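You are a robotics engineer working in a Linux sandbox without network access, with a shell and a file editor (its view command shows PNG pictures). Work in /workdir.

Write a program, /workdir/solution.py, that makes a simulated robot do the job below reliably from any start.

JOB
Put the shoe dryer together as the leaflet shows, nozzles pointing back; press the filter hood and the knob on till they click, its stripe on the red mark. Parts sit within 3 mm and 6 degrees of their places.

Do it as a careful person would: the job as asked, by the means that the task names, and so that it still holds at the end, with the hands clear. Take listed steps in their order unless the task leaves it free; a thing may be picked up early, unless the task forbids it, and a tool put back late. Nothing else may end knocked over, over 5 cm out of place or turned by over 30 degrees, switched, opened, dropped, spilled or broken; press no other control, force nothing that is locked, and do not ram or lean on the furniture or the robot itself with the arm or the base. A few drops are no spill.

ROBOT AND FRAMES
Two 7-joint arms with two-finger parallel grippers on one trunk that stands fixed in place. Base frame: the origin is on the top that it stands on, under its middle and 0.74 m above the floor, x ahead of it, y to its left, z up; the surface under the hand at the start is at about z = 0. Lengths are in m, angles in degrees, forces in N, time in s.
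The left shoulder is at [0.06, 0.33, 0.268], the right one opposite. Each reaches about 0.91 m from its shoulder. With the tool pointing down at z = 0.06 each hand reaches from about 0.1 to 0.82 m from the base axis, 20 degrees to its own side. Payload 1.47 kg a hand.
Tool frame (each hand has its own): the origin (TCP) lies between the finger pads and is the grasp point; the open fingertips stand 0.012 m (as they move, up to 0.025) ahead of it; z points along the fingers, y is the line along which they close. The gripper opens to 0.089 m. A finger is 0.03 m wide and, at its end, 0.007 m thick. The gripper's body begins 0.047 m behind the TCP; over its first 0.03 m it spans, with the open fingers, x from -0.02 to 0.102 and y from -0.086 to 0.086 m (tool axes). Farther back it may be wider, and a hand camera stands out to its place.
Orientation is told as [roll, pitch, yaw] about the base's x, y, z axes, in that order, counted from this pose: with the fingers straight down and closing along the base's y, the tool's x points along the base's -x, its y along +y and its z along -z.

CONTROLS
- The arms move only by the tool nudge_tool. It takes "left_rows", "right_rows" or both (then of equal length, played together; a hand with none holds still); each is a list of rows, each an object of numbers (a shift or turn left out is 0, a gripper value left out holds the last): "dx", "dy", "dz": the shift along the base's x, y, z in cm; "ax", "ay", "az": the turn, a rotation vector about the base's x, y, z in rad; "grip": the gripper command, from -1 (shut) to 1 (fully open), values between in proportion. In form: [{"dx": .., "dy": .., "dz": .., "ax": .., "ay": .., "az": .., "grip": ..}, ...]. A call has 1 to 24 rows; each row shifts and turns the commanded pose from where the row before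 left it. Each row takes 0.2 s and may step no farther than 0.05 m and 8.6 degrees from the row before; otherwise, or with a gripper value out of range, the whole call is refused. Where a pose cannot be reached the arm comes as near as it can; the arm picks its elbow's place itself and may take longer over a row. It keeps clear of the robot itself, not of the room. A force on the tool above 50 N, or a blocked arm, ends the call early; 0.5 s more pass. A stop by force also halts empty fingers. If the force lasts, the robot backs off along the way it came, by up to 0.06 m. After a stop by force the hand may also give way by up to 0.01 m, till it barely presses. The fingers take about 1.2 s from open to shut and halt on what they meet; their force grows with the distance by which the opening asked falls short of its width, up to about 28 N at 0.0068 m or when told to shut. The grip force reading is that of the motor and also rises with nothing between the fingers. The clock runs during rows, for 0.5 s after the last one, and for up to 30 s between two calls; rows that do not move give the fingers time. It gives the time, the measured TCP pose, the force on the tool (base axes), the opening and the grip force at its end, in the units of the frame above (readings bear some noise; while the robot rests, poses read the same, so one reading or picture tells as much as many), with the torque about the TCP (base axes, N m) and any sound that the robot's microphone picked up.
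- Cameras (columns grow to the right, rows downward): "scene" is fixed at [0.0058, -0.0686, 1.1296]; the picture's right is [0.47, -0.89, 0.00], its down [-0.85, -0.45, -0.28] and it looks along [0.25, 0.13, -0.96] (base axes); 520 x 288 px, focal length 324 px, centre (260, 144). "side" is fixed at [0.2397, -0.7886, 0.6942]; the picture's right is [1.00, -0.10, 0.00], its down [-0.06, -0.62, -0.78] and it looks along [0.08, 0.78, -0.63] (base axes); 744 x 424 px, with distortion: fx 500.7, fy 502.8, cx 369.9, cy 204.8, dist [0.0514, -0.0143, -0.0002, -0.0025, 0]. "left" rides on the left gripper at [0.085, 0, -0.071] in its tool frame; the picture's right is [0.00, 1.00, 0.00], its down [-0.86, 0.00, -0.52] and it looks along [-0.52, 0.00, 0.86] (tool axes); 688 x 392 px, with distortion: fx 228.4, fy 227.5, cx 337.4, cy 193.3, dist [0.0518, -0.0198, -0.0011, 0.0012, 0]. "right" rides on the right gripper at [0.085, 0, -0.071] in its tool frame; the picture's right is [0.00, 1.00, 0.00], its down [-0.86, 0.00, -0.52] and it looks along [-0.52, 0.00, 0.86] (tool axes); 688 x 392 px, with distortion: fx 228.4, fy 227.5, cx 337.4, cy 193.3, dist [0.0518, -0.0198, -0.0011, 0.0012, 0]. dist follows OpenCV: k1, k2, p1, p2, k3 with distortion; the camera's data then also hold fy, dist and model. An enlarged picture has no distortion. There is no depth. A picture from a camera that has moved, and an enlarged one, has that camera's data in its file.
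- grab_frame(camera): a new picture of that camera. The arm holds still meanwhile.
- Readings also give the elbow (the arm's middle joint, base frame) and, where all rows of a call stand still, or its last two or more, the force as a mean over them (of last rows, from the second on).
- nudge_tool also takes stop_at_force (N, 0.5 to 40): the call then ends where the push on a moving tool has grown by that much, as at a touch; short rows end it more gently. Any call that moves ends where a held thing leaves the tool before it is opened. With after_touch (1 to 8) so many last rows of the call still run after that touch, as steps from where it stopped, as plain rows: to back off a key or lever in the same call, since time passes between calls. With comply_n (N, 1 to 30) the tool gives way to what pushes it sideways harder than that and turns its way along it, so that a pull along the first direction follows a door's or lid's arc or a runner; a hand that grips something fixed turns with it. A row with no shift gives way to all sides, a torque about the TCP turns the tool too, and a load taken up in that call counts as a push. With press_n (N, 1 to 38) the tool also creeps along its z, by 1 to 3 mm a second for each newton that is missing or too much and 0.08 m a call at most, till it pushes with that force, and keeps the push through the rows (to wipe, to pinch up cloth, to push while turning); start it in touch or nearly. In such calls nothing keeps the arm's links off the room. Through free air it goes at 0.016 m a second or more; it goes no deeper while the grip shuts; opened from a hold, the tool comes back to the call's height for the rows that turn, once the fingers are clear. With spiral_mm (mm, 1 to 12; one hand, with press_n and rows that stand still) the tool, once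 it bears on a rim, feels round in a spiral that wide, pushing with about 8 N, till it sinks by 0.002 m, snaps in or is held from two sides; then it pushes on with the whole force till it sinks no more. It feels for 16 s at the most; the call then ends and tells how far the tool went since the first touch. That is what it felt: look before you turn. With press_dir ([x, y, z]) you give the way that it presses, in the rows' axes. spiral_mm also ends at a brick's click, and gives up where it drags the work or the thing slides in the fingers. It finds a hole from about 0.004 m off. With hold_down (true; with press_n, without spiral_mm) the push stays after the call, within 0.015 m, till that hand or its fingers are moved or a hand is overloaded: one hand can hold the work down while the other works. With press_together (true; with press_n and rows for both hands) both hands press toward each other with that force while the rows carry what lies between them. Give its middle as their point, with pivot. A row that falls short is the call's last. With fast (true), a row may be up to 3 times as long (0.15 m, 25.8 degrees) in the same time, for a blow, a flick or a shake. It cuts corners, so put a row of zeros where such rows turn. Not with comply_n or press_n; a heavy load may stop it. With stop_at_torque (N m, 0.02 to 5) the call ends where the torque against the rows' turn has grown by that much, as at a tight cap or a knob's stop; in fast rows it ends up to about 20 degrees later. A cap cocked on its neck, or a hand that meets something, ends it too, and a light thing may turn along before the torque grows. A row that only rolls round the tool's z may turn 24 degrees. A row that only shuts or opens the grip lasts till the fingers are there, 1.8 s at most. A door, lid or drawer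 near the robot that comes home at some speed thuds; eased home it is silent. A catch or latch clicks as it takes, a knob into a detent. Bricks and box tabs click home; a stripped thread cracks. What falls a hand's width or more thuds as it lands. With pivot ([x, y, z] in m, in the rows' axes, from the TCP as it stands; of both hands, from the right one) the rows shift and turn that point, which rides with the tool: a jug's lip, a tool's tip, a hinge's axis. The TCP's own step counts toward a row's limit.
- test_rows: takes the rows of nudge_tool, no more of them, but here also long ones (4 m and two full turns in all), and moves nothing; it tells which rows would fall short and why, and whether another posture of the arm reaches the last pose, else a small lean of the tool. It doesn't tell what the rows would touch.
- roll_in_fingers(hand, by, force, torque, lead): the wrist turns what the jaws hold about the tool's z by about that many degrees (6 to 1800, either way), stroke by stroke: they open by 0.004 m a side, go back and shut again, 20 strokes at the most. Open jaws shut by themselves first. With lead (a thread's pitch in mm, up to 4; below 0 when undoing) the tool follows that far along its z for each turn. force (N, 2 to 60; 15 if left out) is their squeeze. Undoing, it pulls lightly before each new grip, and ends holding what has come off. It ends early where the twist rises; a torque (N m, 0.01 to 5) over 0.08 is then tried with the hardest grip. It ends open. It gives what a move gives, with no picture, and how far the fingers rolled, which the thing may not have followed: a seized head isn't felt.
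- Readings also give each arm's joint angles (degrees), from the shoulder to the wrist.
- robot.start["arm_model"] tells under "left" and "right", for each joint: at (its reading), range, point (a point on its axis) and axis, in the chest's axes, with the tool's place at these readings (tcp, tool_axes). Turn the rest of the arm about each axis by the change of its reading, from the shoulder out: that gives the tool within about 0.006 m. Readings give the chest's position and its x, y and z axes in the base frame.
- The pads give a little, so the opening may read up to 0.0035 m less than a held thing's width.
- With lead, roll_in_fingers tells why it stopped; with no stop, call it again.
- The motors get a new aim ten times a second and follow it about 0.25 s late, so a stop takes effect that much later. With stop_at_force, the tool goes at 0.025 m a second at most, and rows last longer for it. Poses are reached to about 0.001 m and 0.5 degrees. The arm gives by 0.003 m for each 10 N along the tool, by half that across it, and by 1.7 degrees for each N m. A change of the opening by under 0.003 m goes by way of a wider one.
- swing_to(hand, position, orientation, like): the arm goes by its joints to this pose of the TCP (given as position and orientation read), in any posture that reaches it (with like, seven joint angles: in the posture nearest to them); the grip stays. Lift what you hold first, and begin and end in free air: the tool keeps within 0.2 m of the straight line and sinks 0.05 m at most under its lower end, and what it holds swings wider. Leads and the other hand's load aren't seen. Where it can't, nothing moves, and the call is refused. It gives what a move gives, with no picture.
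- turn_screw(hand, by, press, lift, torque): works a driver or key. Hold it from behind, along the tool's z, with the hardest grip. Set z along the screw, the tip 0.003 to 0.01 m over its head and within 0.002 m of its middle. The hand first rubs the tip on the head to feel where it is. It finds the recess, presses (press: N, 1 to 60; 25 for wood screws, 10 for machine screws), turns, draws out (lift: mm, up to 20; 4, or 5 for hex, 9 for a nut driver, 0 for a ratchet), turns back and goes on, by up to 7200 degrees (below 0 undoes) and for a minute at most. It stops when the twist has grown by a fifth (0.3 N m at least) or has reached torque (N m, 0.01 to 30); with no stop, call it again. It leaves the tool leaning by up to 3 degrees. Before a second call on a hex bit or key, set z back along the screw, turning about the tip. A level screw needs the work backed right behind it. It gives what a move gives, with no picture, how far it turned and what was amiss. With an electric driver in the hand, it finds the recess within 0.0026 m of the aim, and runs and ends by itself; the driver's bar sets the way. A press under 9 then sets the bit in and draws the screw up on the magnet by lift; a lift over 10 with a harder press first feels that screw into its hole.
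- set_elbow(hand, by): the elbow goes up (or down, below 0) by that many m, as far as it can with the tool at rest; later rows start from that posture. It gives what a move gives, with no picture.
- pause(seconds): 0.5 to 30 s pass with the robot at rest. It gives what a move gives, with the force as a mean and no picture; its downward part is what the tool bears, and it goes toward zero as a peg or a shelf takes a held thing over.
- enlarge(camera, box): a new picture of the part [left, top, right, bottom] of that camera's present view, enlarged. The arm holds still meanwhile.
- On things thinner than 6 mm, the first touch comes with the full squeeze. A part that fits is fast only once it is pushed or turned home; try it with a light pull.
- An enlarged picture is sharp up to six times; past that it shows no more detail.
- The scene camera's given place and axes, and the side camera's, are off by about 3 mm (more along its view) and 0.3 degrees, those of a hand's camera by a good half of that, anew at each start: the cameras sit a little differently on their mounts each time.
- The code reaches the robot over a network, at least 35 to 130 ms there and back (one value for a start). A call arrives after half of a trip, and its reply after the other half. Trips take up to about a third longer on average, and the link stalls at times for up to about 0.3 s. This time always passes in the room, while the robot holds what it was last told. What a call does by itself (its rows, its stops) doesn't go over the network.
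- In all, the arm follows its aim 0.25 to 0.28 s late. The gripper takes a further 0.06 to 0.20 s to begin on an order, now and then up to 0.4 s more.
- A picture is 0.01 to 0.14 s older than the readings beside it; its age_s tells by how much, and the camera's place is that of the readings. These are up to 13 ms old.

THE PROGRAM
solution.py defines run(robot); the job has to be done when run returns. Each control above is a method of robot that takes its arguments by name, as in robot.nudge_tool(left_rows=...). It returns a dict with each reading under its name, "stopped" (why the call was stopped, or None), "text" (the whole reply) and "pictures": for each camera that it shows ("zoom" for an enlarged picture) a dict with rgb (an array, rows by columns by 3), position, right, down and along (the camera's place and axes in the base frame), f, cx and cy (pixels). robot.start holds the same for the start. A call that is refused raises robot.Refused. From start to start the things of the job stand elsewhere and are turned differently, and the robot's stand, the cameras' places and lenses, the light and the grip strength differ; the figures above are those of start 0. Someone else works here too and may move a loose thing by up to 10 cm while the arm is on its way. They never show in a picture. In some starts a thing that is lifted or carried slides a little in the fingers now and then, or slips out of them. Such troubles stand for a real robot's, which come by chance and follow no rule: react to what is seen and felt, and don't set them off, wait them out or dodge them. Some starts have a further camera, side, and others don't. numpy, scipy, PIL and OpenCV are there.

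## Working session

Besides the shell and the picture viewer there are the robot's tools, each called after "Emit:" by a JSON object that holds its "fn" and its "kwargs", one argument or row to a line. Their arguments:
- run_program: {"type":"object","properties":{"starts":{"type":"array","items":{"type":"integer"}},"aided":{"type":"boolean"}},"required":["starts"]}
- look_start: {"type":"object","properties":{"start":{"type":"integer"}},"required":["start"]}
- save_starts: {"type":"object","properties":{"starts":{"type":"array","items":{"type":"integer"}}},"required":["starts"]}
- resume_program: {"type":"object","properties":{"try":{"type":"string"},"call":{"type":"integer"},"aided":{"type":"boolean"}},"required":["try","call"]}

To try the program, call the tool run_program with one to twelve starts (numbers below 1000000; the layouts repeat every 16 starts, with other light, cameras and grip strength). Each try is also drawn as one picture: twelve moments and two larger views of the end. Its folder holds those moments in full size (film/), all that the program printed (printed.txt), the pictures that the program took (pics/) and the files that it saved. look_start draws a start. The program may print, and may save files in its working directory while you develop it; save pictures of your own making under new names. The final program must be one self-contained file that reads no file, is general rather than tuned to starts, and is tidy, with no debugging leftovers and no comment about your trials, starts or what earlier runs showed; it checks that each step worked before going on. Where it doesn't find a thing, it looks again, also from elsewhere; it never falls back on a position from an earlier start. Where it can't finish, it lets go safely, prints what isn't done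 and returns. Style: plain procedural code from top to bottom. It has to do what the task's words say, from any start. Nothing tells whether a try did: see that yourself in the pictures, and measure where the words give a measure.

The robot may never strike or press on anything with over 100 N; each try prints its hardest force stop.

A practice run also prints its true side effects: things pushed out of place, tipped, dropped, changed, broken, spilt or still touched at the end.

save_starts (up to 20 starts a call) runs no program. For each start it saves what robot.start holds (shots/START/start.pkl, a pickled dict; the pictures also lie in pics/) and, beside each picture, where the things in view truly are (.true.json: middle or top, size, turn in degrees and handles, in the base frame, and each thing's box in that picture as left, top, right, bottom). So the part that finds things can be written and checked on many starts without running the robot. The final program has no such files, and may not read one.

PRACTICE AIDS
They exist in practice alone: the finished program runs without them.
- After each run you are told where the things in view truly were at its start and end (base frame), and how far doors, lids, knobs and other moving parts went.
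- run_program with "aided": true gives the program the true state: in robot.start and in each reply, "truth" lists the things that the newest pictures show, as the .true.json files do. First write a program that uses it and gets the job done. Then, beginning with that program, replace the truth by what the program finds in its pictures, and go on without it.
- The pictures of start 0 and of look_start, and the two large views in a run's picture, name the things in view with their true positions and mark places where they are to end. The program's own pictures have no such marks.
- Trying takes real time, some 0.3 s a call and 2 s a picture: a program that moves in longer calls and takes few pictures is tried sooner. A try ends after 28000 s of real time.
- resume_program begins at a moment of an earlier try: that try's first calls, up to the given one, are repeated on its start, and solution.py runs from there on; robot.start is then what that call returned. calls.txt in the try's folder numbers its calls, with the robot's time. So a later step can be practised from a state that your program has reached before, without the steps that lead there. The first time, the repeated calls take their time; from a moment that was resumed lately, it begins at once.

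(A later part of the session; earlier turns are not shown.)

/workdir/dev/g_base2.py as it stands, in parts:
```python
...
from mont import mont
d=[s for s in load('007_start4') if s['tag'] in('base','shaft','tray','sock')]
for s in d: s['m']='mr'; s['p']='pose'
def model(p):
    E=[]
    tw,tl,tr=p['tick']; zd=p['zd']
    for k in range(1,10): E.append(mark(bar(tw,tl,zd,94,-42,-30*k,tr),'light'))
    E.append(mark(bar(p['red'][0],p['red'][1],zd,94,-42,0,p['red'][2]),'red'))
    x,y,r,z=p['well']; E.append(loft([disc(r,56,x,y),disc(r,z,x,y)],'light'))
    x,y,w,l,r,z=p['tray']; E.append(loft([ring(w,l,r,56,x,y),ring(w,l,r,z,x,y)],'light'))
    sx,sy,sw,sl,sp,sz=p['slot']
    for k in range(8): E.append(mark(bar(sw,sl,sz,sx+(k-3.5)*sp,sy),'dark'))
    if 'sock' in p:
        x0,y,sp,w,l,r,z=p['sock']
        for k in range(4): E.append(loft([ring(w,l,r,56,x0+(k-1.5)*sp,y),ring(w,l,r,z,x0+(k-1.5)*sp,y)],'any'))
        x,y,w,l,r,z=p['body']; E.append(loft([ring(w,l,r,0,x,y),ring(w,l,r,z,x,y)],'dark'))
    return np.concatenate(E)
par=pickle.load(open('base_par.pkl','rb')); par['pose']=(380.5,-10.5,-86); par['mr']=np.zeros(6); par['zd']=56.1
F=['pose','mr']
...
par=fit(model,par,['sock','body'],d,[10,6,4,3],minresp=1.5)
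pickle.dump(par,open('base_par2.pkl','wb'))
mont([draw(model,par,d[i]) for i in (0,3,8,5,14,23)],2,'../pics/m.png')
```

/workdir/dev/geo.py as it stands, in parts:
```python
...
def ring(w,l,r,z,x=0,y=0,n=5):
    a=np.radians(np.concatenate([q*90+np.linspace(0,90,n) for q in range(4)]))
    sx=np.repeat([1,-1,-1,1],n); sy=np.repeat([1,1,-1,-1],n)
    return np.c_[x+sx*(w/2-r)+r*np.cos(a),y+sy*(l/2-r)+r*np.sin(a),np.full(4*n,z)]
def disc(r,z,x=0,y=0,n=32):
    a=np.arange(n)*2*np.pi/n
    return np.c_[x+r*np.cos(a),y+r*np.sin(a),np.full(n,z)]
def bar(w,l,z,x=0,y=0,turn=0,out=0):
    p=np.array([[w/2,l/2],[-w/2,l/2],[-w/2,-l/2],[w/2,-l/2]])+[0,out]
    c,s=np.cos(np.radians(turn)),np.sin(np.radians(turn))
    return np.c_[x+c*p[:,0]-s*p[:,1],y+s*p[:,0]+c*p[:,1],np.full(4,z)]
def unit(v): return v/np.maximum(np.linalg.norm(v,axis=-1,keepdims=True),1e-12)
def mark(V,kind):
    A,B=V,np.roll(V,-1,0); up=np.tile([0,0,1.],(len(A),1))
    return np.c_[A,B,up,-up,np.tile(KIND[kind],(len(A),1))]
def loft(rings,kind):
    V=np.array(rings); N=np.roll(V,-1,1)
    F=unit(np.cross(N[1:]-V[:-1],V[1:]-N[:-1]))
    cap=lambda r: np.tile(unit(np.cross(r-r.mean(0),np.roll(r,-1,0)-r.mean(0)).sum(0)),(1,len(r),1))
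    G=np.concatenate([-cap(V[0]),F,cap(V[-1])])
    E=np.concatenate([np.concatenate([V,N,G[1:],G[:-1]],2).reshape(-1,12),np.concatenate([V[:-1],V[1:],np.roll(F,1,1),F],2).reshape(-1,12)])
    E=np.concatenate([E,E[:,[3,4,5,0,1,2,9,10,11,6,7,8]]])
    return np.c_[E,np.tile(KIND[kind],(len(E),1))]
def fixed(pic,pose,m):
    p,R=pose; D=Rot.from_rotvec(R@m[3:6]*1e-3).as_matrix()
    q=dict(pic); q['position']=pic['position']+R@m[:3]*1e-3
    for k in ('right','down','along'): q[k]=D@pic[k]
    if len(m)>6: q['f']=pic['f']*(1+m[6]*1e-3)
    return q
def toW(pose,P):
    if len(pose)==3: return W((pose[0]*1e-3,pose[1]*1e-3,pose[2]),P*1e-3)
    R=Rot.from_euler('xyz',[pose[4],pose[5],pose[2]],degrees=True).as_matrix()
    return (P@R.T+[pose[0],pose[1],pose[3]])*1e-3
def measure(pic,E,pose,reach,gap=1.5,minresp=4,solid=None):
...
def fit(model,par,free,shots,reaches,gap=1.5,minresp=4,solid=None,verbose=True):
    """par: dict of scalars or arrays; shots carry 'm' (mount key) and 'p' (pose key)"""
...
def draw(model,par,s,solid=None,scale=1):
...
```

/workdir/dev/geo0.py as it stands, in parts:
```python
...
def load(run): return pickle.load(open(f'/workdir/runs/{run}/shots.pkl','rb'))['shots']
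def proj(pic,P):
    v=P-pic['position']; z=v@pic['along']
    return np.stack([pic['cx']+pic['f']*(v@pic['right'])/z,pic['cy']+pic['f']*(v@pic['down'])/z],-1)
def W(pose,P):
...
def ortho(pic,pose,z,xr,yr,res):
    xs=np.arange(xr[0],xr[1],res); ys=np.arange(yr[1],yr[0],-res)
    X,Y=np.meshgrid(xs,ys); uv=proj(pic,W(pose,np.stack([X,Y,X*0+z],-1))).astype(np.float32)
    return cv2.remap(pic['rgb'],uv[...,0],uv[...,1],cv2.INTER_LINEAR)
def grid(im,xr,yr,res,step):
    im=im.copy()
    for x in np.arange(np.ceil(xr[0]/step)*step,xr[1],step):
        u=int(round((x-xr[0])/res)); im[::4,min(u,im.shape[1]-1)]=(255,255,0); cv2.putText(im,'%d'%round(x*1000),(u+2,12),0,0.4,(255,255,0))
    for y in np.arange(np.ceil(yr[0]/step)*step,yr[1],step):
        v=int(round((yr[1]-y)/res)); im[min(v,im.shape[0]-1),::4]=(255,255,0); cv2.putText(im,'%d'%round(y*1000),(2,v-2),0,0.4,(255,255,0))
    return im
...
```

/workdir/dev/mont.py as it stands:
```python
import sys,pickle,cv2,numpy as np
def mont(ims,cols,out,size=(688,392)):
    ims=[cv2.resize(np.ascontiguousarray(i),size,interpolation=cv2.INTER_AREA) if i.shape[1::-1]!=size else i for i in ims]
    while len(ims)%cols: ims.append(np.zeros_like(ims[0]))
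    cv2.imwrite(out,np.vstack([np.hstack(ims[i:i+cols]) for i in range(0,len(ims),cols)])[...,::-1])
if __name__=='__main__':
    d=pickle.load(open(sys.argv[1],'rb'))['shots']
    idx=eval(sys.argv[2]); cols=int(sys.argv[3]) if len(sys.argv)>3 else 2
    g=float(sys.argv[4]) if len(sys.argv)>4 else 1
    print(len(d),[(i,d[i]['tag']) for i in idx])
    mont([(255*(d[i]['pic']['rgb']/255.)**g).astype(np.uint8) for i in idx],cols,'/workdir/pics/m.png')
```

View /workdir/pics/m.png

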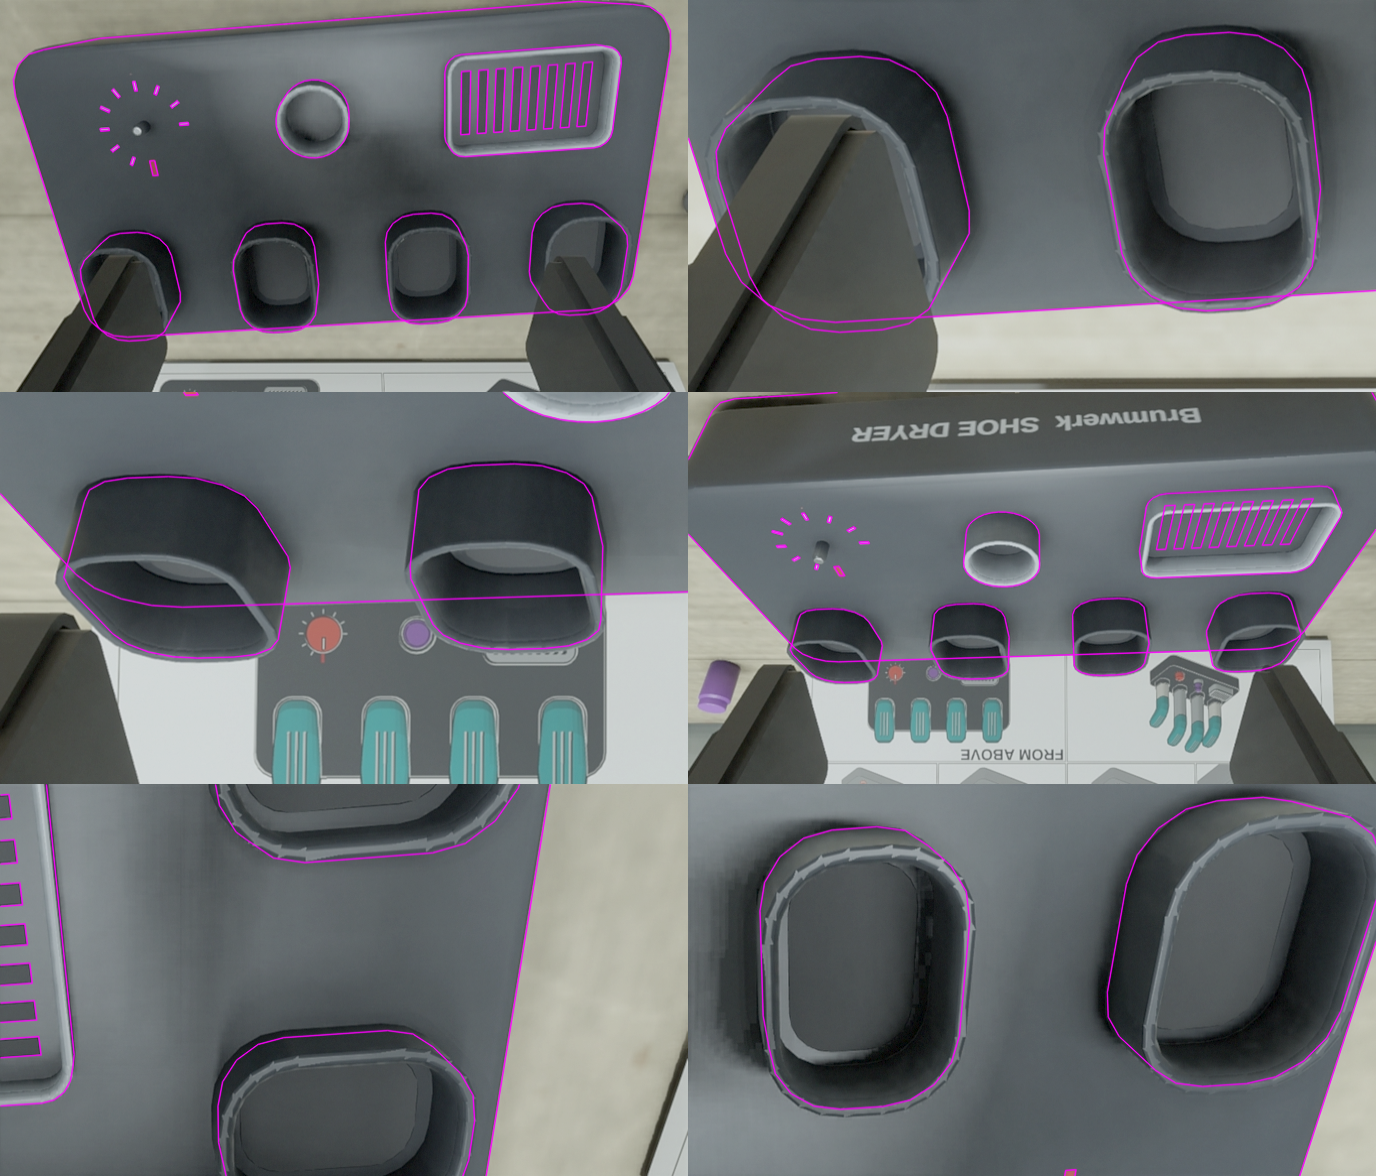

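```bash
cd /workdir/dev && cat > g_base3.py <<'E'
from geo import *
src=open('g_base2.py').read(); exec(src[src.index('def model'):src.index('par=pickle')])
d=[s for s in load('007_start4') if s['tag'] in('base','shaft','tray','sock')]
par=pickle.load(open('base_par2.pkl','rb')); del par['sock']
for i in range(0,40,5):
    print([ (s['pic']['position'].tolist(),s['pic']['along'].tolist()) for s in d[i:i+3]])
keys=[]
for i,s in enumerate(d):
    s['p']='pose'; s['m']='m%d'%(i//5); par[s['m']]=par['mr'][:6].copy()
keys=['m%d'%i for i in range(8)]
par=fit(model,par,keys+['tick','red','well','tray','slot'],d,[4,3,3],minresp=2)
for s in d[:15]:
    E=model(par); pic=fixed(s['pic'],s['pose'],par[s['m']]); e,t,uv,N=measure(pic,E,par[s['p']],6,minresp=3)
    if len(e)<20: continue
    r=((uv-proj(pic,toW(par[s['p']],E[e,:3]*(1-t[:,None])+E[e,3:6]*t[:,None])))*N).sum(1)
    o=least_squares(lambda x:N@x-r,[0,0],loss='cauchy',f_scale=0.5)
    print(s['tag'],s['box'],round(pic['f']),pic['cx'],pic['cy'],pic['rgb'].shape,'shift',o.x.round(2),'left',np.median(np.abs(o.fun)).round(2))
E
time python3 g_base3.py
```

```text
[([0.2832, -0.0092, 0.2846], [0.3634, -0.0006, -0.9317]), ([0.2832, -0.0092, 0.2846], [0.3634, -0.0006, -0.9317]), ([0.2832, -0.0092, 0.2846], [0.3634, -0.0006, -0.9317])]
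[([0.1471, -0.0124, 0.2085], [0.8286, -0.0012, -0.5599]), ([0.1471, -0.0124, 0.2085], [0.8286, -0.0012, -0.5599]), ([0.1471, -0.0124, 0.2085], [0.8286, -0.0012, -0.5599])]
[([0.3696, 0.1052, 0.2491], [0.0027, -0.5188, -0.8549]), ([0.3696, 0.1052, 0.2491], [0.0027, -0.5188, -0.8549]), ([0.3696, 0.1052, 0.2491], [0.0026, -0.5188, -0.8549])]
[([0.3697, 0.015, 0.3087], [0.0026, -0.1092, -0.994]), ([0.3697, 0.015, 0.3087], [0.0026, -0.1092, -0.994]), ([0.3697, 0.015, 0.3087], [0.0026, -0.1092, -0.994])]
[([0.4845, -0.01, 0.2496], [-0.5149, 0.0022, -0.8573]), ([0.4845, -0.01, 0.2496], [-0.5149, 0.0022, -0.8573]), ([0.4845, -0.01, 0.2496], [-0.5149, 0.0022, -0.8573])]
[([0.4337, -0.0115, 0.3727], [-0.1952, 0.0004, -0.9808]), ([0.4337, -0.0115, 0.3727], [-0.1952, 0.0004, -0.9808]), ([0.4337, -0.0115, 0.3727], [-0.1951, 0.0005, -0.9808])]
[([0.3683, -0.124, 0.2487], [0.002, 0.5136, -0.858]), ([0.3683, -0.124, 0.2487], [0.002, 0.5136, -0.858]), ([0.3683, -0.124, 0.2487], [0.002, 0.5136, -0.858])]
[([0.3725, -0.2357, 0.2106], [-0.0021, 0.8284, -0.5602]), ([0.3725, -0.2357, 0.2106], [-0.0021, 0.8284, -0.5602]), ([0.3725, -0.2357, 0.2106], [-0.0021, 0.8284, -0.5602])]
4 9230 med 0.332
3 8917 med 0.278
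3 8925 med 0.275
per shot [ 0.24  0.28  0.25 -1.   -1.    0.4   0.29  0.21  0.24  0.25  0.27  0.27  0.59  0.12  0.59  0.25  0.35  0.22  0.26  0.27  0.46  0.36  0.21 -1.   -1.    0.27  0.26  0.19 -1.   -1.    0.52  0.49  0.32
  0.31  0.33  0.42  0.33  0.14  0.24  0.21]
{'m0': [-1.13, 0.16, -1.19, 0.9, -1.39, -0.42], 'm1': [-1.23, 0.37, -1.2, 2.21, 0.29, -0.2], 'm2': [-0.99, 1.27, -1.39, 3.95, 0.2, 2.95], 'm3': [-1.89, 0.78, -1.45, 2.36, 1.44, 2.84], 'm4': [-0.76, 1.46, -0.78, 4.63, -2.14, 5.08], 'm5': [-0.9, 1.65, -0.87, 5.24, -3.0, 4.25], 'm6': [-0.35, 0.86, 0.25, 4.85, -7.08, 2.74], 'm7': [-1.07, 0.79, 0.42, 1.53, -3.89, 2.35], 'tick': [1.18, 4.28, 19.42], 'red': [2.56, 7.77, 21.16], 'well': [11.13, -42.08, 16.42, 71.68], 'tray': [-89.15, -42.08, 76.27, 46.08, 7.85, 65.35], 'slot': [-89.25, -42.06, 4.28, 30.34, 8.03, 55.07]}
base [176, 108, 497, 291] 487 346.5 181.0 (389, 688, 3) shift [-0.19 -0.15] left 0.19
shaft [185, 135, 300, 201] 1345 894.9 342.9 (389, 688, 3) shift [ 0.07 -0.11] left 0.29
tray [364, 124, 479, 189] 1368 -151.1 413.4 (389, 688, 3) shift [0.06 0.08] left 0.24
base [196, 114, 482, 277] 546 341.0 188.7 (389, 688, 3) shift [-0.66  0.24] left 0.46
shaft [194, 145, 308, 211] 1343 845.4 284.0 (389, 688, 3) shift [ 0.1  -0.19] left 0.22
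tray [364, 141, 479, 207] 1345 -143.2 307.8 (389, 688, 3) shift [0.04 0.01] left 0.21
sock [341, 187, 456, 252] 1363 -15.6 37.8 (389, 688, 3) shift [-0.76 -0.18] left 0.21
base [170, 90, 525, 292] 442 326.2 198.3 (389, 688, 3) shift [-0.18 -0.2 ] left 0.22
shaft [259, 227, 373, 292] 1372 471.5 -202.1 (389, 688, 3) shift [ 0.05 -0.03] left 0.26
tray [221, 62, 356, 139] 1169 590.8 663.3 (389, 688, 3) shift [0.11 0.22] left 0.51
sock [323, 219, 451, 291] 1235 79.8 -138.0 (389, 688, 3) shift [0.29 0.04] left 0.15
sock [304, 59, 490, 165] 847 128.8 491.1 (389, 688, 3) shift [-0.06  0.22] left 0.48
real	0m9.097s
user	0m12.707s
sys	0m0.304s
```

```bash
cd /workdir/dev && sed -i "s/pic\['cx'\]+pic/pic['cx']-0.5+pic/; s/pic\['cy'\]+pic/pic['cy']-0.5+pic/" geo0.py && cat > g_base4.py <<'E'
from geo import *
from mont import mont
def model(p):
    E=[]
    tw,tl,tr=p['tick']; zd=p['zd']
    for k in range(1,10): E.append(mark(bar(tw,tl,zd,95,-42,-30*k,tr),'light'))
    E.append(mark(bar(p['red'][0],p['red'][1],zd,95,-42,0,p['red'][2]),'red'))
    x,y,r,z=p['well']; E.append(loft([disc(r,56,x,y),disc(r,z,x,y)],'light'))
    x,y,w,l,r,z=p['tray']; E.append(loft([ring(w,l,r,56,x,y),ring(w,l,r,z,x,y)],'light'))
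    if 'sock' in p:
        x0,y,sp,w,l,r,z,wi,li,ri,zi=p['sock']
        for k in range(4):
            e=mark(ring(w,l,r,z,x0+(k-1.5)*sp,y),'light'); n=unit(np.cross(e[:,3:6]-e[:,:3],[0,0,1])); e[:,9:12]=-n; E.append(e)
            e=mark(ring(wi,li,ri,zi,x0+(k-1.5)*sp,y),'dark'); E.append(e)
            e=mark(ring(w,l,r,56,x0+(k-1.5)*sp,y),'dark'); e[:,9:12]=-n; E.append(e)
        x,y,w,l,r,z,w0,l0=p['body']; E.append(loft([ring(w0,l0,r,3,x,y),ring(w,l,r,z,x,y)],'dark'))
    return np.concatenate(E)
if __name__=='__main__':
    d=[s for s in load('007_start4') if s['tag'] in('base','shaft','tray','sock')]
    for s in d: s['m']='m4'; s['p']='p4'
    a=load('005_start2')[:28]
    for s in a: s['m']='ml'; s['p']='p2'
    b=[s for s in load('006_start2') if s['tag'] in('well','tray','sock')]
    for s in b: s['m']='mr'; s['p']='p2'
    q=pickle.load(open('base_par.pkl','rb')); par=pickle.load(open('base_par2.pkl','rb')); del par['sock']
    par.update(p4=par['pose']+[0,1,0],m4=par['mr'][:6],p2=q['pose']+[0,1,0],ml=q['ml'][:6],mr=q['mr'][:6],zd=56.1)
    par['well'][0]+=1; par['tray'][0]+=1
    G=['tick','red','well','tray']
    for S,F in ((d,['p4','m4']),(a,['p2','ml']),(b,['p2','mr'])):
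        p=fit(model,par,F+G,S,[6,4,3],minresp=2,verbose=False)
        for k in F: par[k]=p[k]
    par['sock']=(0.3,40.5,77.1,40.5,54.5,15.5,75.5,36,50,14,75); par['body']=(0,0,306,161,20,54.7,309,163)
    par=fit(model,par,G+['p4','m4','p2','ml','mr','sock','body'],a+b+d,[6,4,3],minresp=1.5)
    pickle.dump(par,open('base_par4.pkl','wb'))
    mont([draw(model,par,s) for s in (d[3],d[8],d[14],d[23],b[2],d[25])],2,'../pics/m.png')
E
time python3 g_base4.py | grep -v -E '^ |per shot'
```

```text
{'p4': [380.68, -9.46, -85.91], 'm4': [-1.16, 0.36, 0.31, 2.74, -3.43, 0.28], 'tick': [1.23, 4.28, 19.39], 'red': [2.55, 7.73, 21.13], 'well': [12.37, -42.06, 16.36, 71.87], 'tray': [-87.22, -42.12, 75.44, 45.49, 7.61, 65.86]}
{'p2': [350.97, -3.67, -89.93], 'ml': [-0.36, -0.19, -0.24, 0.81, -2.32, 2.0], 'tick': [1.38, 4.27, 19.21], 'red': [2.68, 7.73, 20.9], 'well': [13.15, -42.02, 16.2, 72.05], 'tray': [-85.56, -41.99, 74.82, 45.46, 7.67, 66.07]}
{'p2': [350.22, -3.7, -89.69], 'mr': [0.62, -0.77, -1.26, -0.84, 2.1, -7.05], 'tick': [1.17, 4.43, 19.26], 'red': [2.69, 7.71, 21.16], 'well': [13.32, -41.78, 16.51, 71.59], 'tray': [-86.54, -41.73, 75.96, 46.13, 7.91, 65.55]}
6 55297 med 0.585
4 56361 med 0.488
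3 55396 med 0.448
{'tick': [1.31, 4.3, 19.48], 'red': [2.67, 7.81, 21.2], 'well': [12.07, -41.98, 16.42, 72.31], 'tray': [-88.03, -41.97, 75.77, 46.02, 7.8, 66.22], 'p4': [380.51, -9.94, -85.98], 'm4': [-1.0, 0.48, -1.07, 2.48, -2.16, 1.93], 'p2': [350.42, -4.93, -89.86], 'ml': [2.11, -0.53, -3.97, 0.46, -3.25, 0.7], 'mr': [0.63, -0.82, -1.96, -3.1, 2.27, -3.95], 'sock': [-0.02, 39.91, 77.95, 41.43, 55.35, 16.55, 75.95, 37.72, 51.77, 14.78, 75.86], 'body': [-0.02, 0.0, 307.59, 161.8, 20.35, 54.64, 310.92, 161.04]}
real	0m33.309s
user	0m44.357s
sys	0m1.112s
```

View /workdir/pics/m.png

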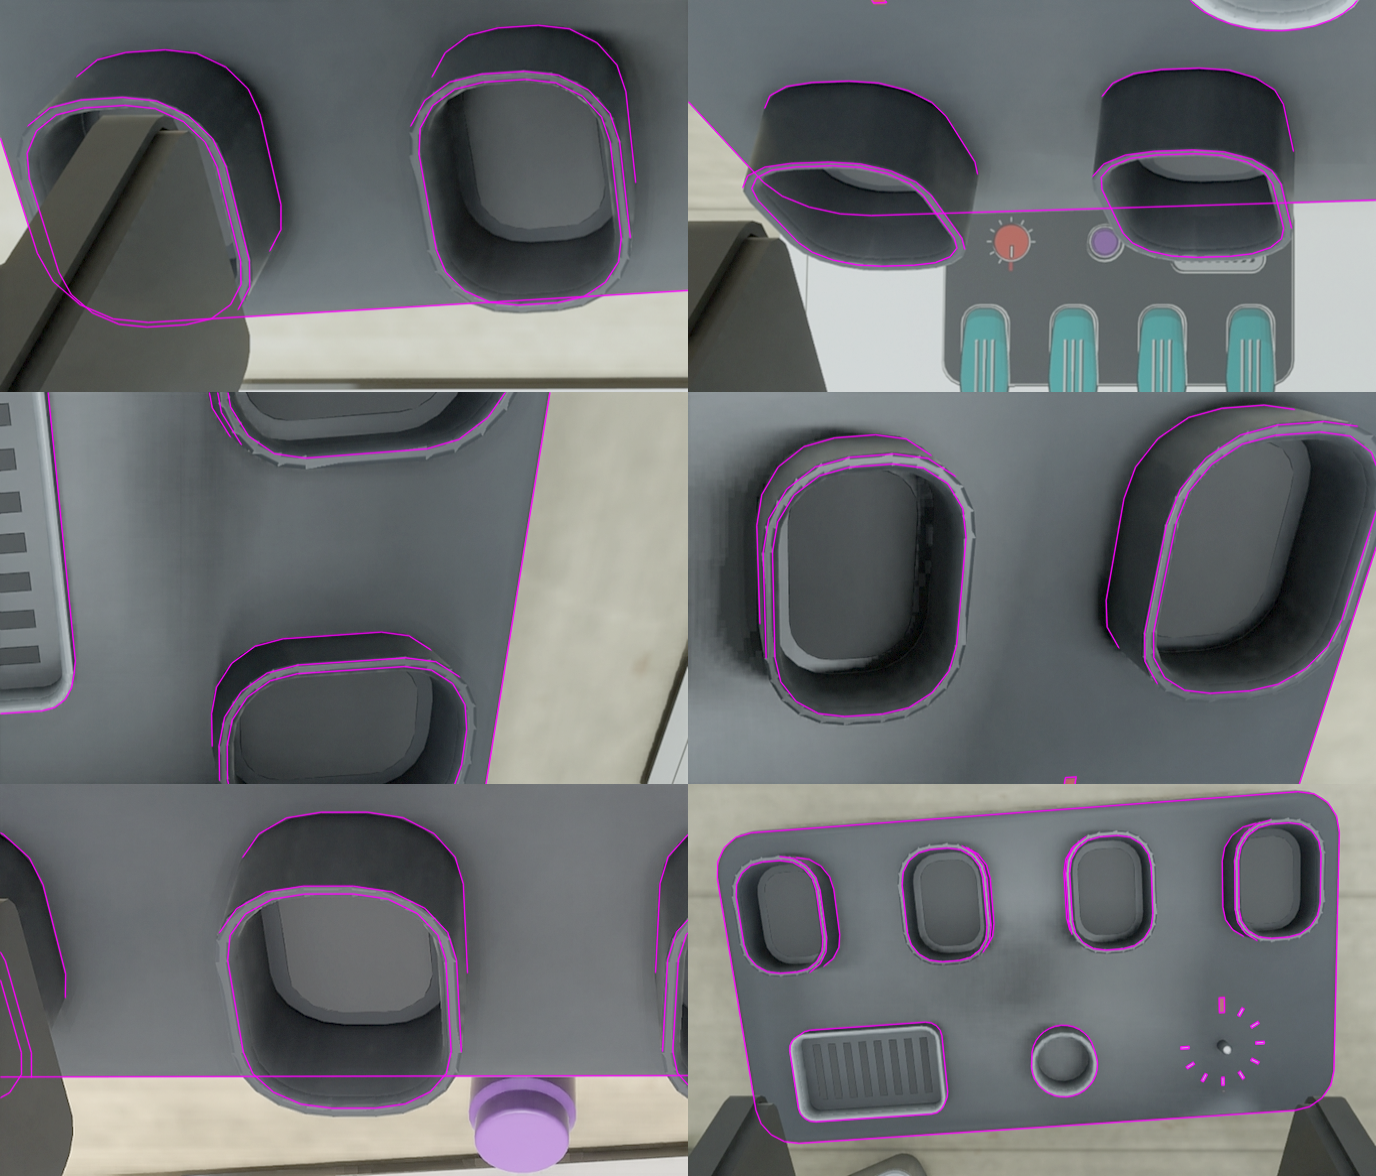

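```bash
cd /workdir/dev && cat > g_parts.py <<'E'
from geo import *
from mont import mont
P=pickle.load(open('base_par4.pkl','rb'))
d4=load('007_start4'); d2=load('006_start2')
def sel(d,tags,m,p):
    out=[s for s in d if s['tag'] in tags]
    for s in out: s['m']=m; s['p']=p
    return out
base=dict(m4=P['m4'],mr=P['mr']); ims=[]
def filt(p):
    w,l,r,h=p['b']; E=[loft([ring(w,l,r,0),ring(w,l,r,h)],'yellow')]
    sw,sl,sp,z=p['s']
    for k in range(12): E.append(mark(bar(sw,sl,z,(k-5.5)*sp),'pale'))
    return np.concatenate(E)
def hood(p):
    w,l,r,h,c,z=p['b']; E=[loft([ring(w,l,r,0),ring(w,l,r,h),ring(w-2*c,l-2*c,r-c,z)],'any')]
    sw,sl,sp,z=p['s']
    for k in range(9): E.append(mark(bar(sw,sl,z,(k-4)*sp),'dark'))
    return np.concatenate(E)
def knob(p):
    r,h,r2,z=p['b']; sw,sl,so,sz=p['s']
    return np.concatenate([loft([disc(r,0),disc(r,h),disc(r2,z)],'red'),mark(bar(sw,sl,sz,0,0,0,so),'pale')])
def cart(p):
    r,h,r2,z=p['b']
    return np.concatenate([loft([disc(r,0),disc(r,h),disc(r2,h+0.01),disc(r2,z)],'purple')])
def csol(p):
    r,h,r2,z=p['b']; return [disc(r,0),disc(r,h),disc(r2,h+0.01),disc(r2,z)]
def tsol(p):
    w,l,r,h,w2,l2,r2,h2,c,z=p['b']; return [ring(w,l,r,0),ring(w,l,r,h),ring(w2,l2,r2,h+0.01),ring(w2,l2,r2,h2),ring(w2-2*c,l2-2*c,r2-c,z)]
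def tube(p):
    w,l,r,z=p['s']
    return np.concatenate([loft(tsol(p),'any'),mark(ring(w,l,r,z),'dark')])
def go(name,model,par,S,F,solid=None,show=(0,1)):
    print(name); par=dict(base,**par)
    par=fit(model,par,F+[k for k in('b','s') if k in par],S,[(20,F),(12,F),12,8,5,3,3],gap=1.0,minresp=2.5,verbose=False,solid=solid)
    ims.extend(draw(model,par,S[i]) for i in show)
if __name__=='__main__':
    go('filter',filt,dict(p=(172,-16,10),b=(70,40,5,20),s=(3.4,34,5.4,20)),sel(d4,['filter'],'m4','p'),['p'])
    go('hood',hood,dict(p=(222,95,114),q=(112,8,117),b=(83,53,11,23,1.5,25),s=(4,36,7.6,25)),sel(d4,['hood'],'m4','p')+sel(d2,['hood'],'mr','q'),['p','q'])
    go('knob',knob,dict(p=(172,-104,-174),b=(16,16.5,14.5,18),s=(2.6,12,8,18)),sel(d4,['knob'],'m4','p'),['p'])
    go('cart',cart,dict(p=(590,-283,0),b=(12.5,32,10.5,40)),sel(d4,['cart'],'m4','p'),['p'],csol,(11,12))
    go('short',tube,dict(p=(421,-423,175),q=(498,-402,-34),b=(34,48,12,76,28,42,9,87.5,1,88.5),s=(23,37,7,88.6)),sel(d4,['short'],'m4','p')+sel(d2,['short','shorttop'],'mr','q'),['p','q'],tsol,(1,3))
    go('long',tube,dict(q=(406,-302,-160),b=(34,48,12,126,28,42,9,137.5,1,138.5),s=(23,37,7,138.6)),sel(d2,['long','longtop'],'mr','q'),['q'],tsol,(2,3))
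    mont(ims,3,'../pics/m.png',(600,340))
E
time python3 g_parts.py
```

```text
filter
per shot [0.96 1.38 1.23 1.13 1.1  1.07 1.22]
{'p': [172.75, -16.48, 9.56], 'b': [69.69, 39.81, 4.93, 20.18], 's': [2.92, 31.7, 5.35, 20.5]}
hood
per shot [0.19 0.72 0.1  0.37 0.34 0.44 0.93 0.12 0.19 0.29 0.14]
{'p': [222.11, 94.68, 114.35], 'q': [112.01, 8.24, 116.98], 'b': [82.95, 52.92, 11.49, 23.39, 1.44, 24.87], 's': [3.64, 34.01, 7.5, 25.01]}
knob
per shot [0.6  0.82 0.92 0.54 0.45 0.29 1.12]
{'p': [172.3, -104.49, -174.2], 'b': [15.82, 15.24, 15.18, 17.62], 's': [2.53, 10.56, 8.3, 18.56]}
cart
per shot [0.62 1.96 0.74 0.37 0.7  0.37 0.43 0.56 0.5  0.85 0.68 0.37 1.11 0.78]
{'p': [590.62, -283.36, -4.58], 'b': [12.54, 32.47, 10.86, 39.37]}
short
per shot [0.8  1.29 0.65 0.9  0.77 0.51 0.78 0.63 0.4  0.31 0.57 0.9  0.69 0.4  0.51 0.34 1.22 0.9  0.79 0.94 0.32 0.56 0.35 0.23]
{'p': [421.65, -423.44, 175.1], 'q': [498.66, -401.71, -34.01], 'b': [33.96, 47.63, 12.74, 75.05, 28.46, 42.1, 9.98, 84.88, 3.37, 89.2], 's': [22.01, 36.07, 6.94, 88.97]}
long
per shot [0.44 0.93 1.05 0.41 0.84 1.08 0.69 0.67 1.05 1.89 0.24 0.39 0.66 0.46]
{'q': [406.54, -301.79, -160.34], 'b': [34.36, 47.87, 13.48, 124.96, 28.42, 42.51, 10.23, 132.26, 3.23, 138.96], 's': [22.06, 36.06, 6.97, 138.92]}
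real	0m12.714s
user	0m21.996s
sys	0m0.530s
```

View /workdir/pics/m.png

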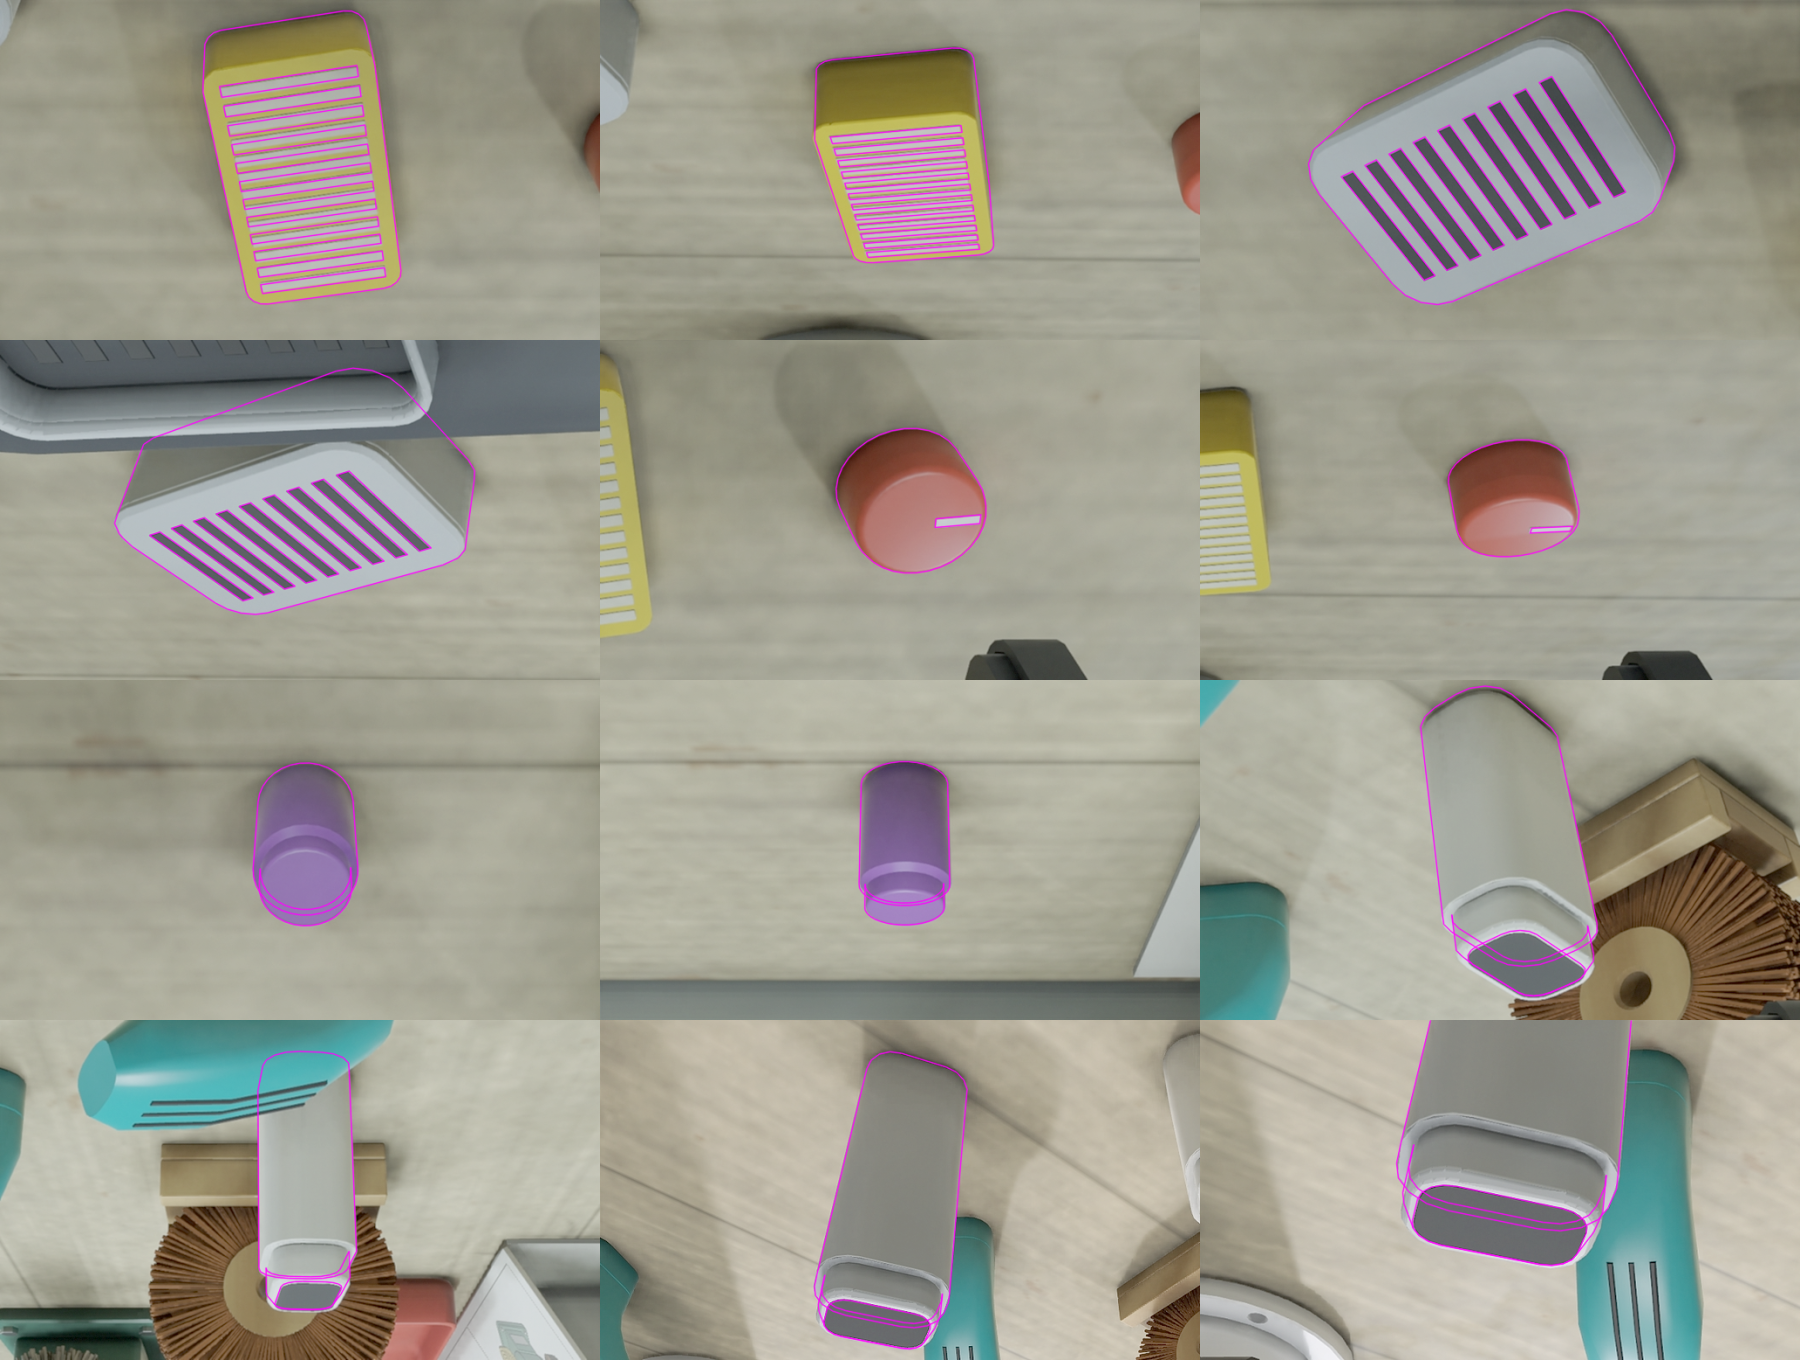

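```bash
cd /workdir/dev && cat > g_noz0.py <<'E'
from g_parts import *
def filt13(p):
    w,l,r,h=p['b']; E=[loft([ring(w,l,r,0),ring(w,l,r,h)],'yellow')]
    sw,sl,sp,z=p['s']
    for k in range(13): E.append(mark(bar(sw,sl,z,(k-6)*sp),'pale'))
    return np.concatenate(E)
go('filter',filt13,dict(p=(172.75,-16.48,9.56),b=(70,40,5,20),s=(3,32,4.9,20.2)),sel(d4,['filter'],'m4','p'),['p'])
S=sel(d4,['nozzle'],'m4','p')+sel(d4,['nozzle2'],'m4','q')+sel(d2,['nozzle'],'mr','r')
C=dict(p=(402,-284,67),q=(270,-405,48),r=(315,-398,131))
out=[]
for i,s in enumerate(S):
    pic=fixed(s['pic'],s['pose'],base[s['m']]); x,y,a=C[s['p']]
    v=pic['position']*1e3-[x,y,43]; c,sn=np.cos(np.radians(a)),np.sin(np.radians(a))
    l=unit(np.array([c*v[0]+sn*v[1],-sn*v[0]+c*v[1],v[2]])); out.append((abs(l[0]),abs(l[1]),l[2],i))
out=np.array(out); ims=[]
for i in out[np.argsort(-out[:,0])[:3],3].astype(int):
    s=S[i]; pic=fixed(s['pic'],s['pose'],base[s['m']]); Y,Z=np.meshgrid(np.arange(-60,60,0.2),np.arange(100,-20,-0.2))
    uv=proj(pic,toW(C[s['p']],np.stack([Y*0,Y,Z],-1))).astype(np.float32)
    ims.append(grid(gam(cv2.remap(pic['rgb'],uv[...,0],uv[...,1],cv2.INTER_LINEAR)),(-.06,.06),(-.02,.1),0.0002,0.01)); print(out[i])
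for i in out[np.argsort(-out[:,2])[:3],3].astype(int):
    s=S[i]; pic=fixed(s['pic'],s['pose'],base[s['m']]); x,y,a=C[s['p']]
    ims.append(grid(gam(ortho(pic,(x/1e3,y/1e3,a),0.075,(-.06,.06),(-.06,.06),0.0002)),(-.06,.06),(-.06,.06),0.0002,0.01)); print(out[i])
mont(ims,3,'../pics/m.png',(600,600))
E
time python3 g_noz0.py
```

```text
filter
per shot [0.6  0.11 0.99 1.08 0.2  0.27 0.69]
{'p': [172.8, -16.49, 9.6], 'b': [69.69, 39.79, 4.84, 20.2], 's': [2.98, 31.71, 4.84, 20.4]}
[ 0.8508  0.3734  0.3697 13.    ]
[0.848  0.3547 0.3939 8.    ]
[ 0.8461  0.1958  0.4957 11.    ]
[ 0.1893  0.1274  0.9736 24.    ]
[0.0993 0.2235 0.9696 9.    ]
[ 0.1324  0.2074  0.9692 15.    ]
real	0m2.125s
user	0m3.108s
sys	0m0.258s
```

View /workdir/pics/m.png

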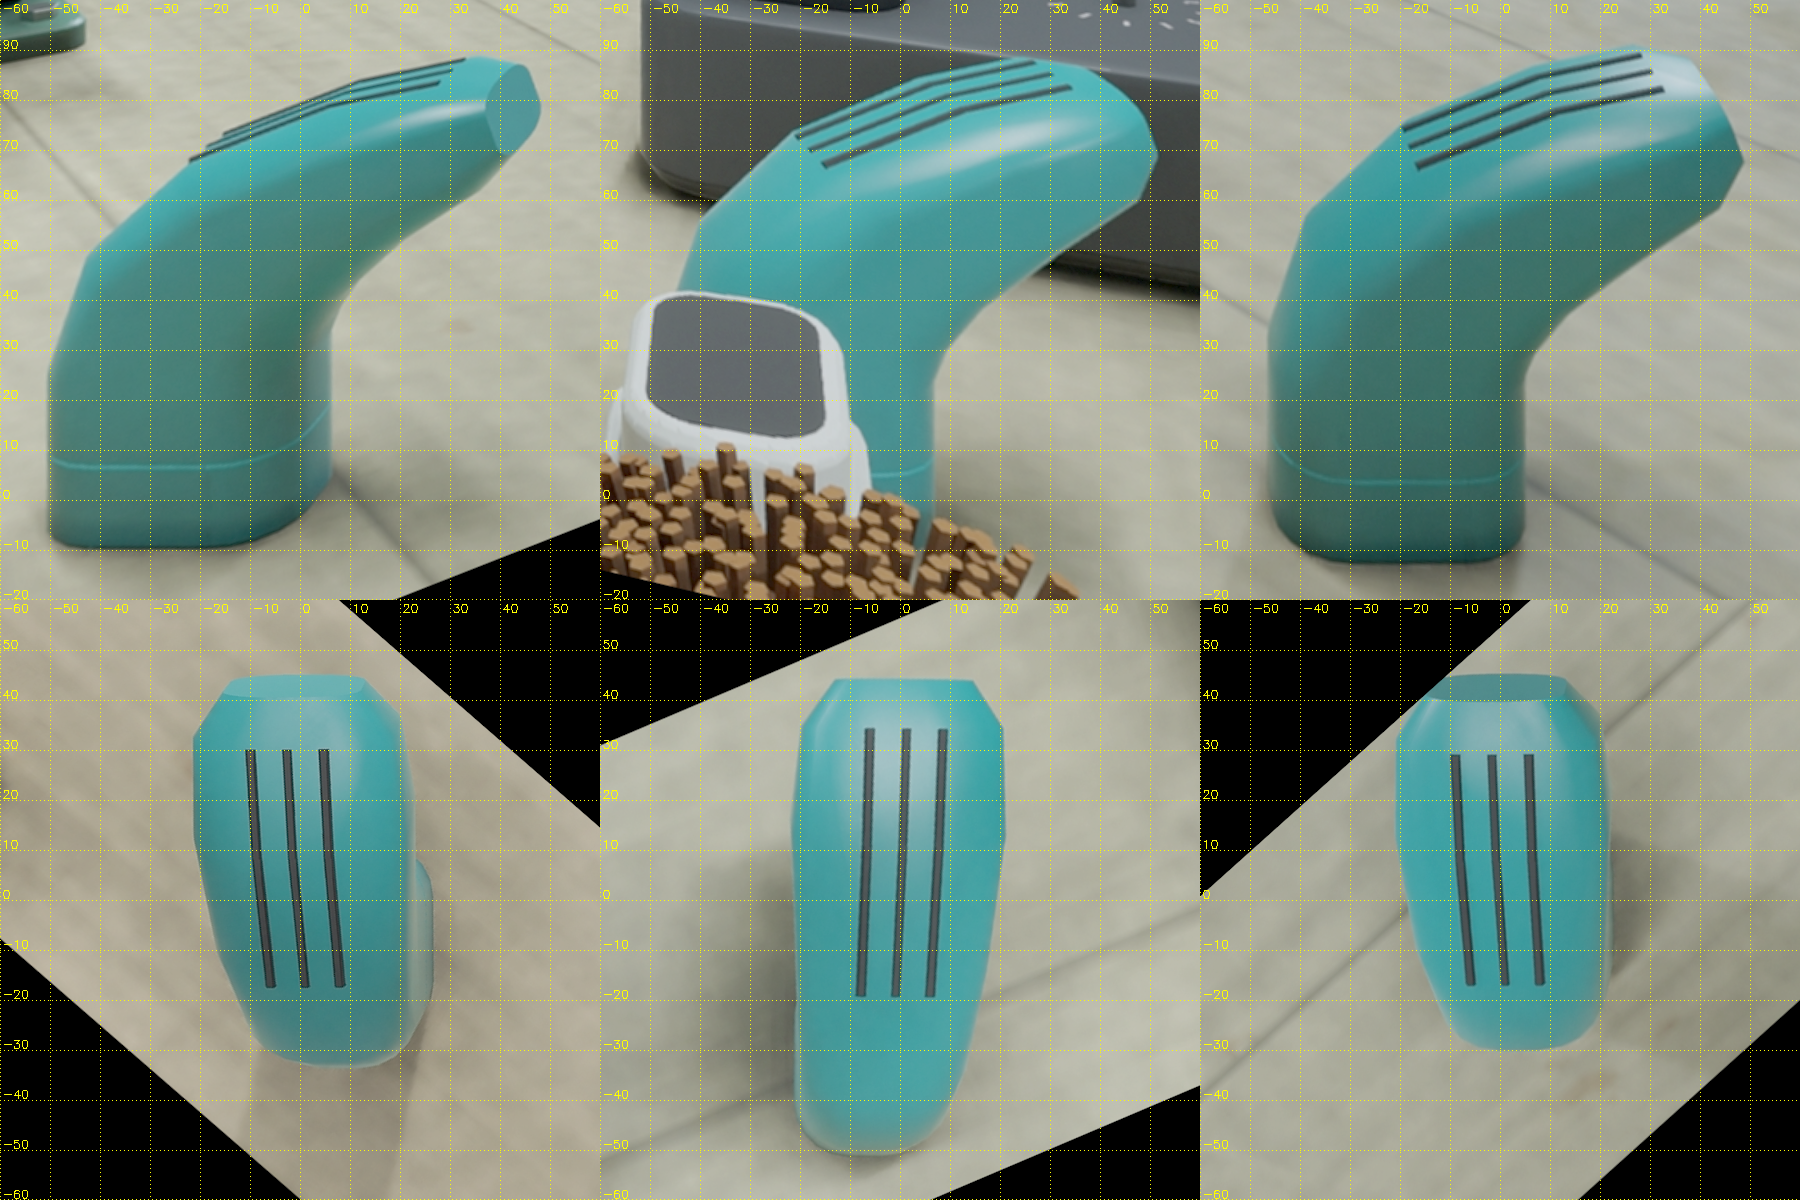

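```bash
cd /workdir/dev && cat > g_noz.py <<'E'
from g_parts import *
def section(y,z,a,l,w,r):
    V=ring(w,l,min(r,l/2-.05,w/2-.05),0); c,s=np.cos(np.radians(a)),np.sin(np.radians(a))
    return np.c_[V[:,0],y+c*V[:,1],z-s*V[:,1]]
def nsol(p):
    l,w,r=p['foot']
    return [section(0,0,0,l,w,r)]+[section(*x) for x in p['b']]
def noz(p):
    E=[loft(nsol(p),'teal')]
    sw,sp,y0,z0,y1,z1,y2,z2=p['s']
    for k in(-1,0,1):
        a,b=k*sp+sw/2,k*sp-sw/2
        E.append(mark(np.array([[a,y0,z0],[a,y1,z1],[a,y2,z2],[b,y2,z2],[b,y1,z1],[b,y0,z0]]),'dark'))
        E[-1][:,6:9]=[0,-.45,.9]; E[-1][:,9:12]=[0,.45,-.9]; E[-1][:,12:]=[0,-.5,-.5]
    return np.concatenate(E)
if __name__=='__main__':
    S=sel(d4,['nozzle'],'m4','p')+sel(d4,['nozzle2'],'m4','q')+sel(d2,['nozzle'],'mr','r')
    C=dict(p=(402,-284,67),q=(270,-405,48),r=(315,-398,131))
    par=dict(base,**{k:(x+21*np.sin(np.radians(a)),y-21*np.cos(np.radians(a)),a) for k,(x,y,a) in C.items()})
    par.update(foot=(49,35,13),b=[(0,26,0,49,35,13),(4,42,22,47,37,13),(17,56,43,41,40,13),(37,67,62,33,43,13),(57,73,75,25,42,11),(64,75.5,78,15,29,6)],s=(1.8,7,3,70.5,29.5,81.8,52,85))
    F=['p','q','r']
    par=fit(noz,par,F+['foot','b','s'],S,[(20,F),14,10,8,5,4,3,3],gap=1.5,minresp=2.5,solid=nsol)
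    pickle.dump(par,open('noz_par.pkl','wb'))
    mont([draw(noz,par,S[i]) for i in (13,11,24,9,3,4)],3,'../pics/m.png',(600,340))
E
time python3 g_noz.py
```

```text
20 11030 med 1.181
14 11154 med 0.606
10 11424 med 0.583
8 11276 med 0.577
5 11287 med 0.571
4 11271 med 0.569
3 11254 med 0.56
3 11271 med 0.554
per shot [0.2  0.9  0.63 1.15 0.49 0.48 0.36 1.19 0.4  0.22 0.21 1.16 0.44 1.52 0.46 0.23 1.06 0.51 0.41 0.31 0.99 0.58 0.3  0.37 1.33 0.86 0.54]
{'p': [421.39, -292.79, 66.38], 'q': [286.08, -419.11, 48.3], 'r': [331.14, -384.58, 131.27], 'foot': [49.38, 35.8, 13.63], 'b': [[0.14, 29.91, 0.02, 49.8, 36.3, 14.28], [4.81, 43.53, 22.6, 47.17, 37.41, 14.24], [17.83, 56.79, 43.42, 38.73, 40.11, 12.02], [37.75, 67.69, 63.1, 25.05, 42.76, 6.53], [55.97, 75.05, 67.05, 18.25, 39.21, 4.8], [64.0, 77.93, 70.13, 13.49, 26.87, 5.14]], 's': [2.03, 7.04, 2.79, 70.09, 30.68, 80.93, 51.78, 85.35]}
real	0m13.746s
user	0m22.033s
sys	0m0.300s
```

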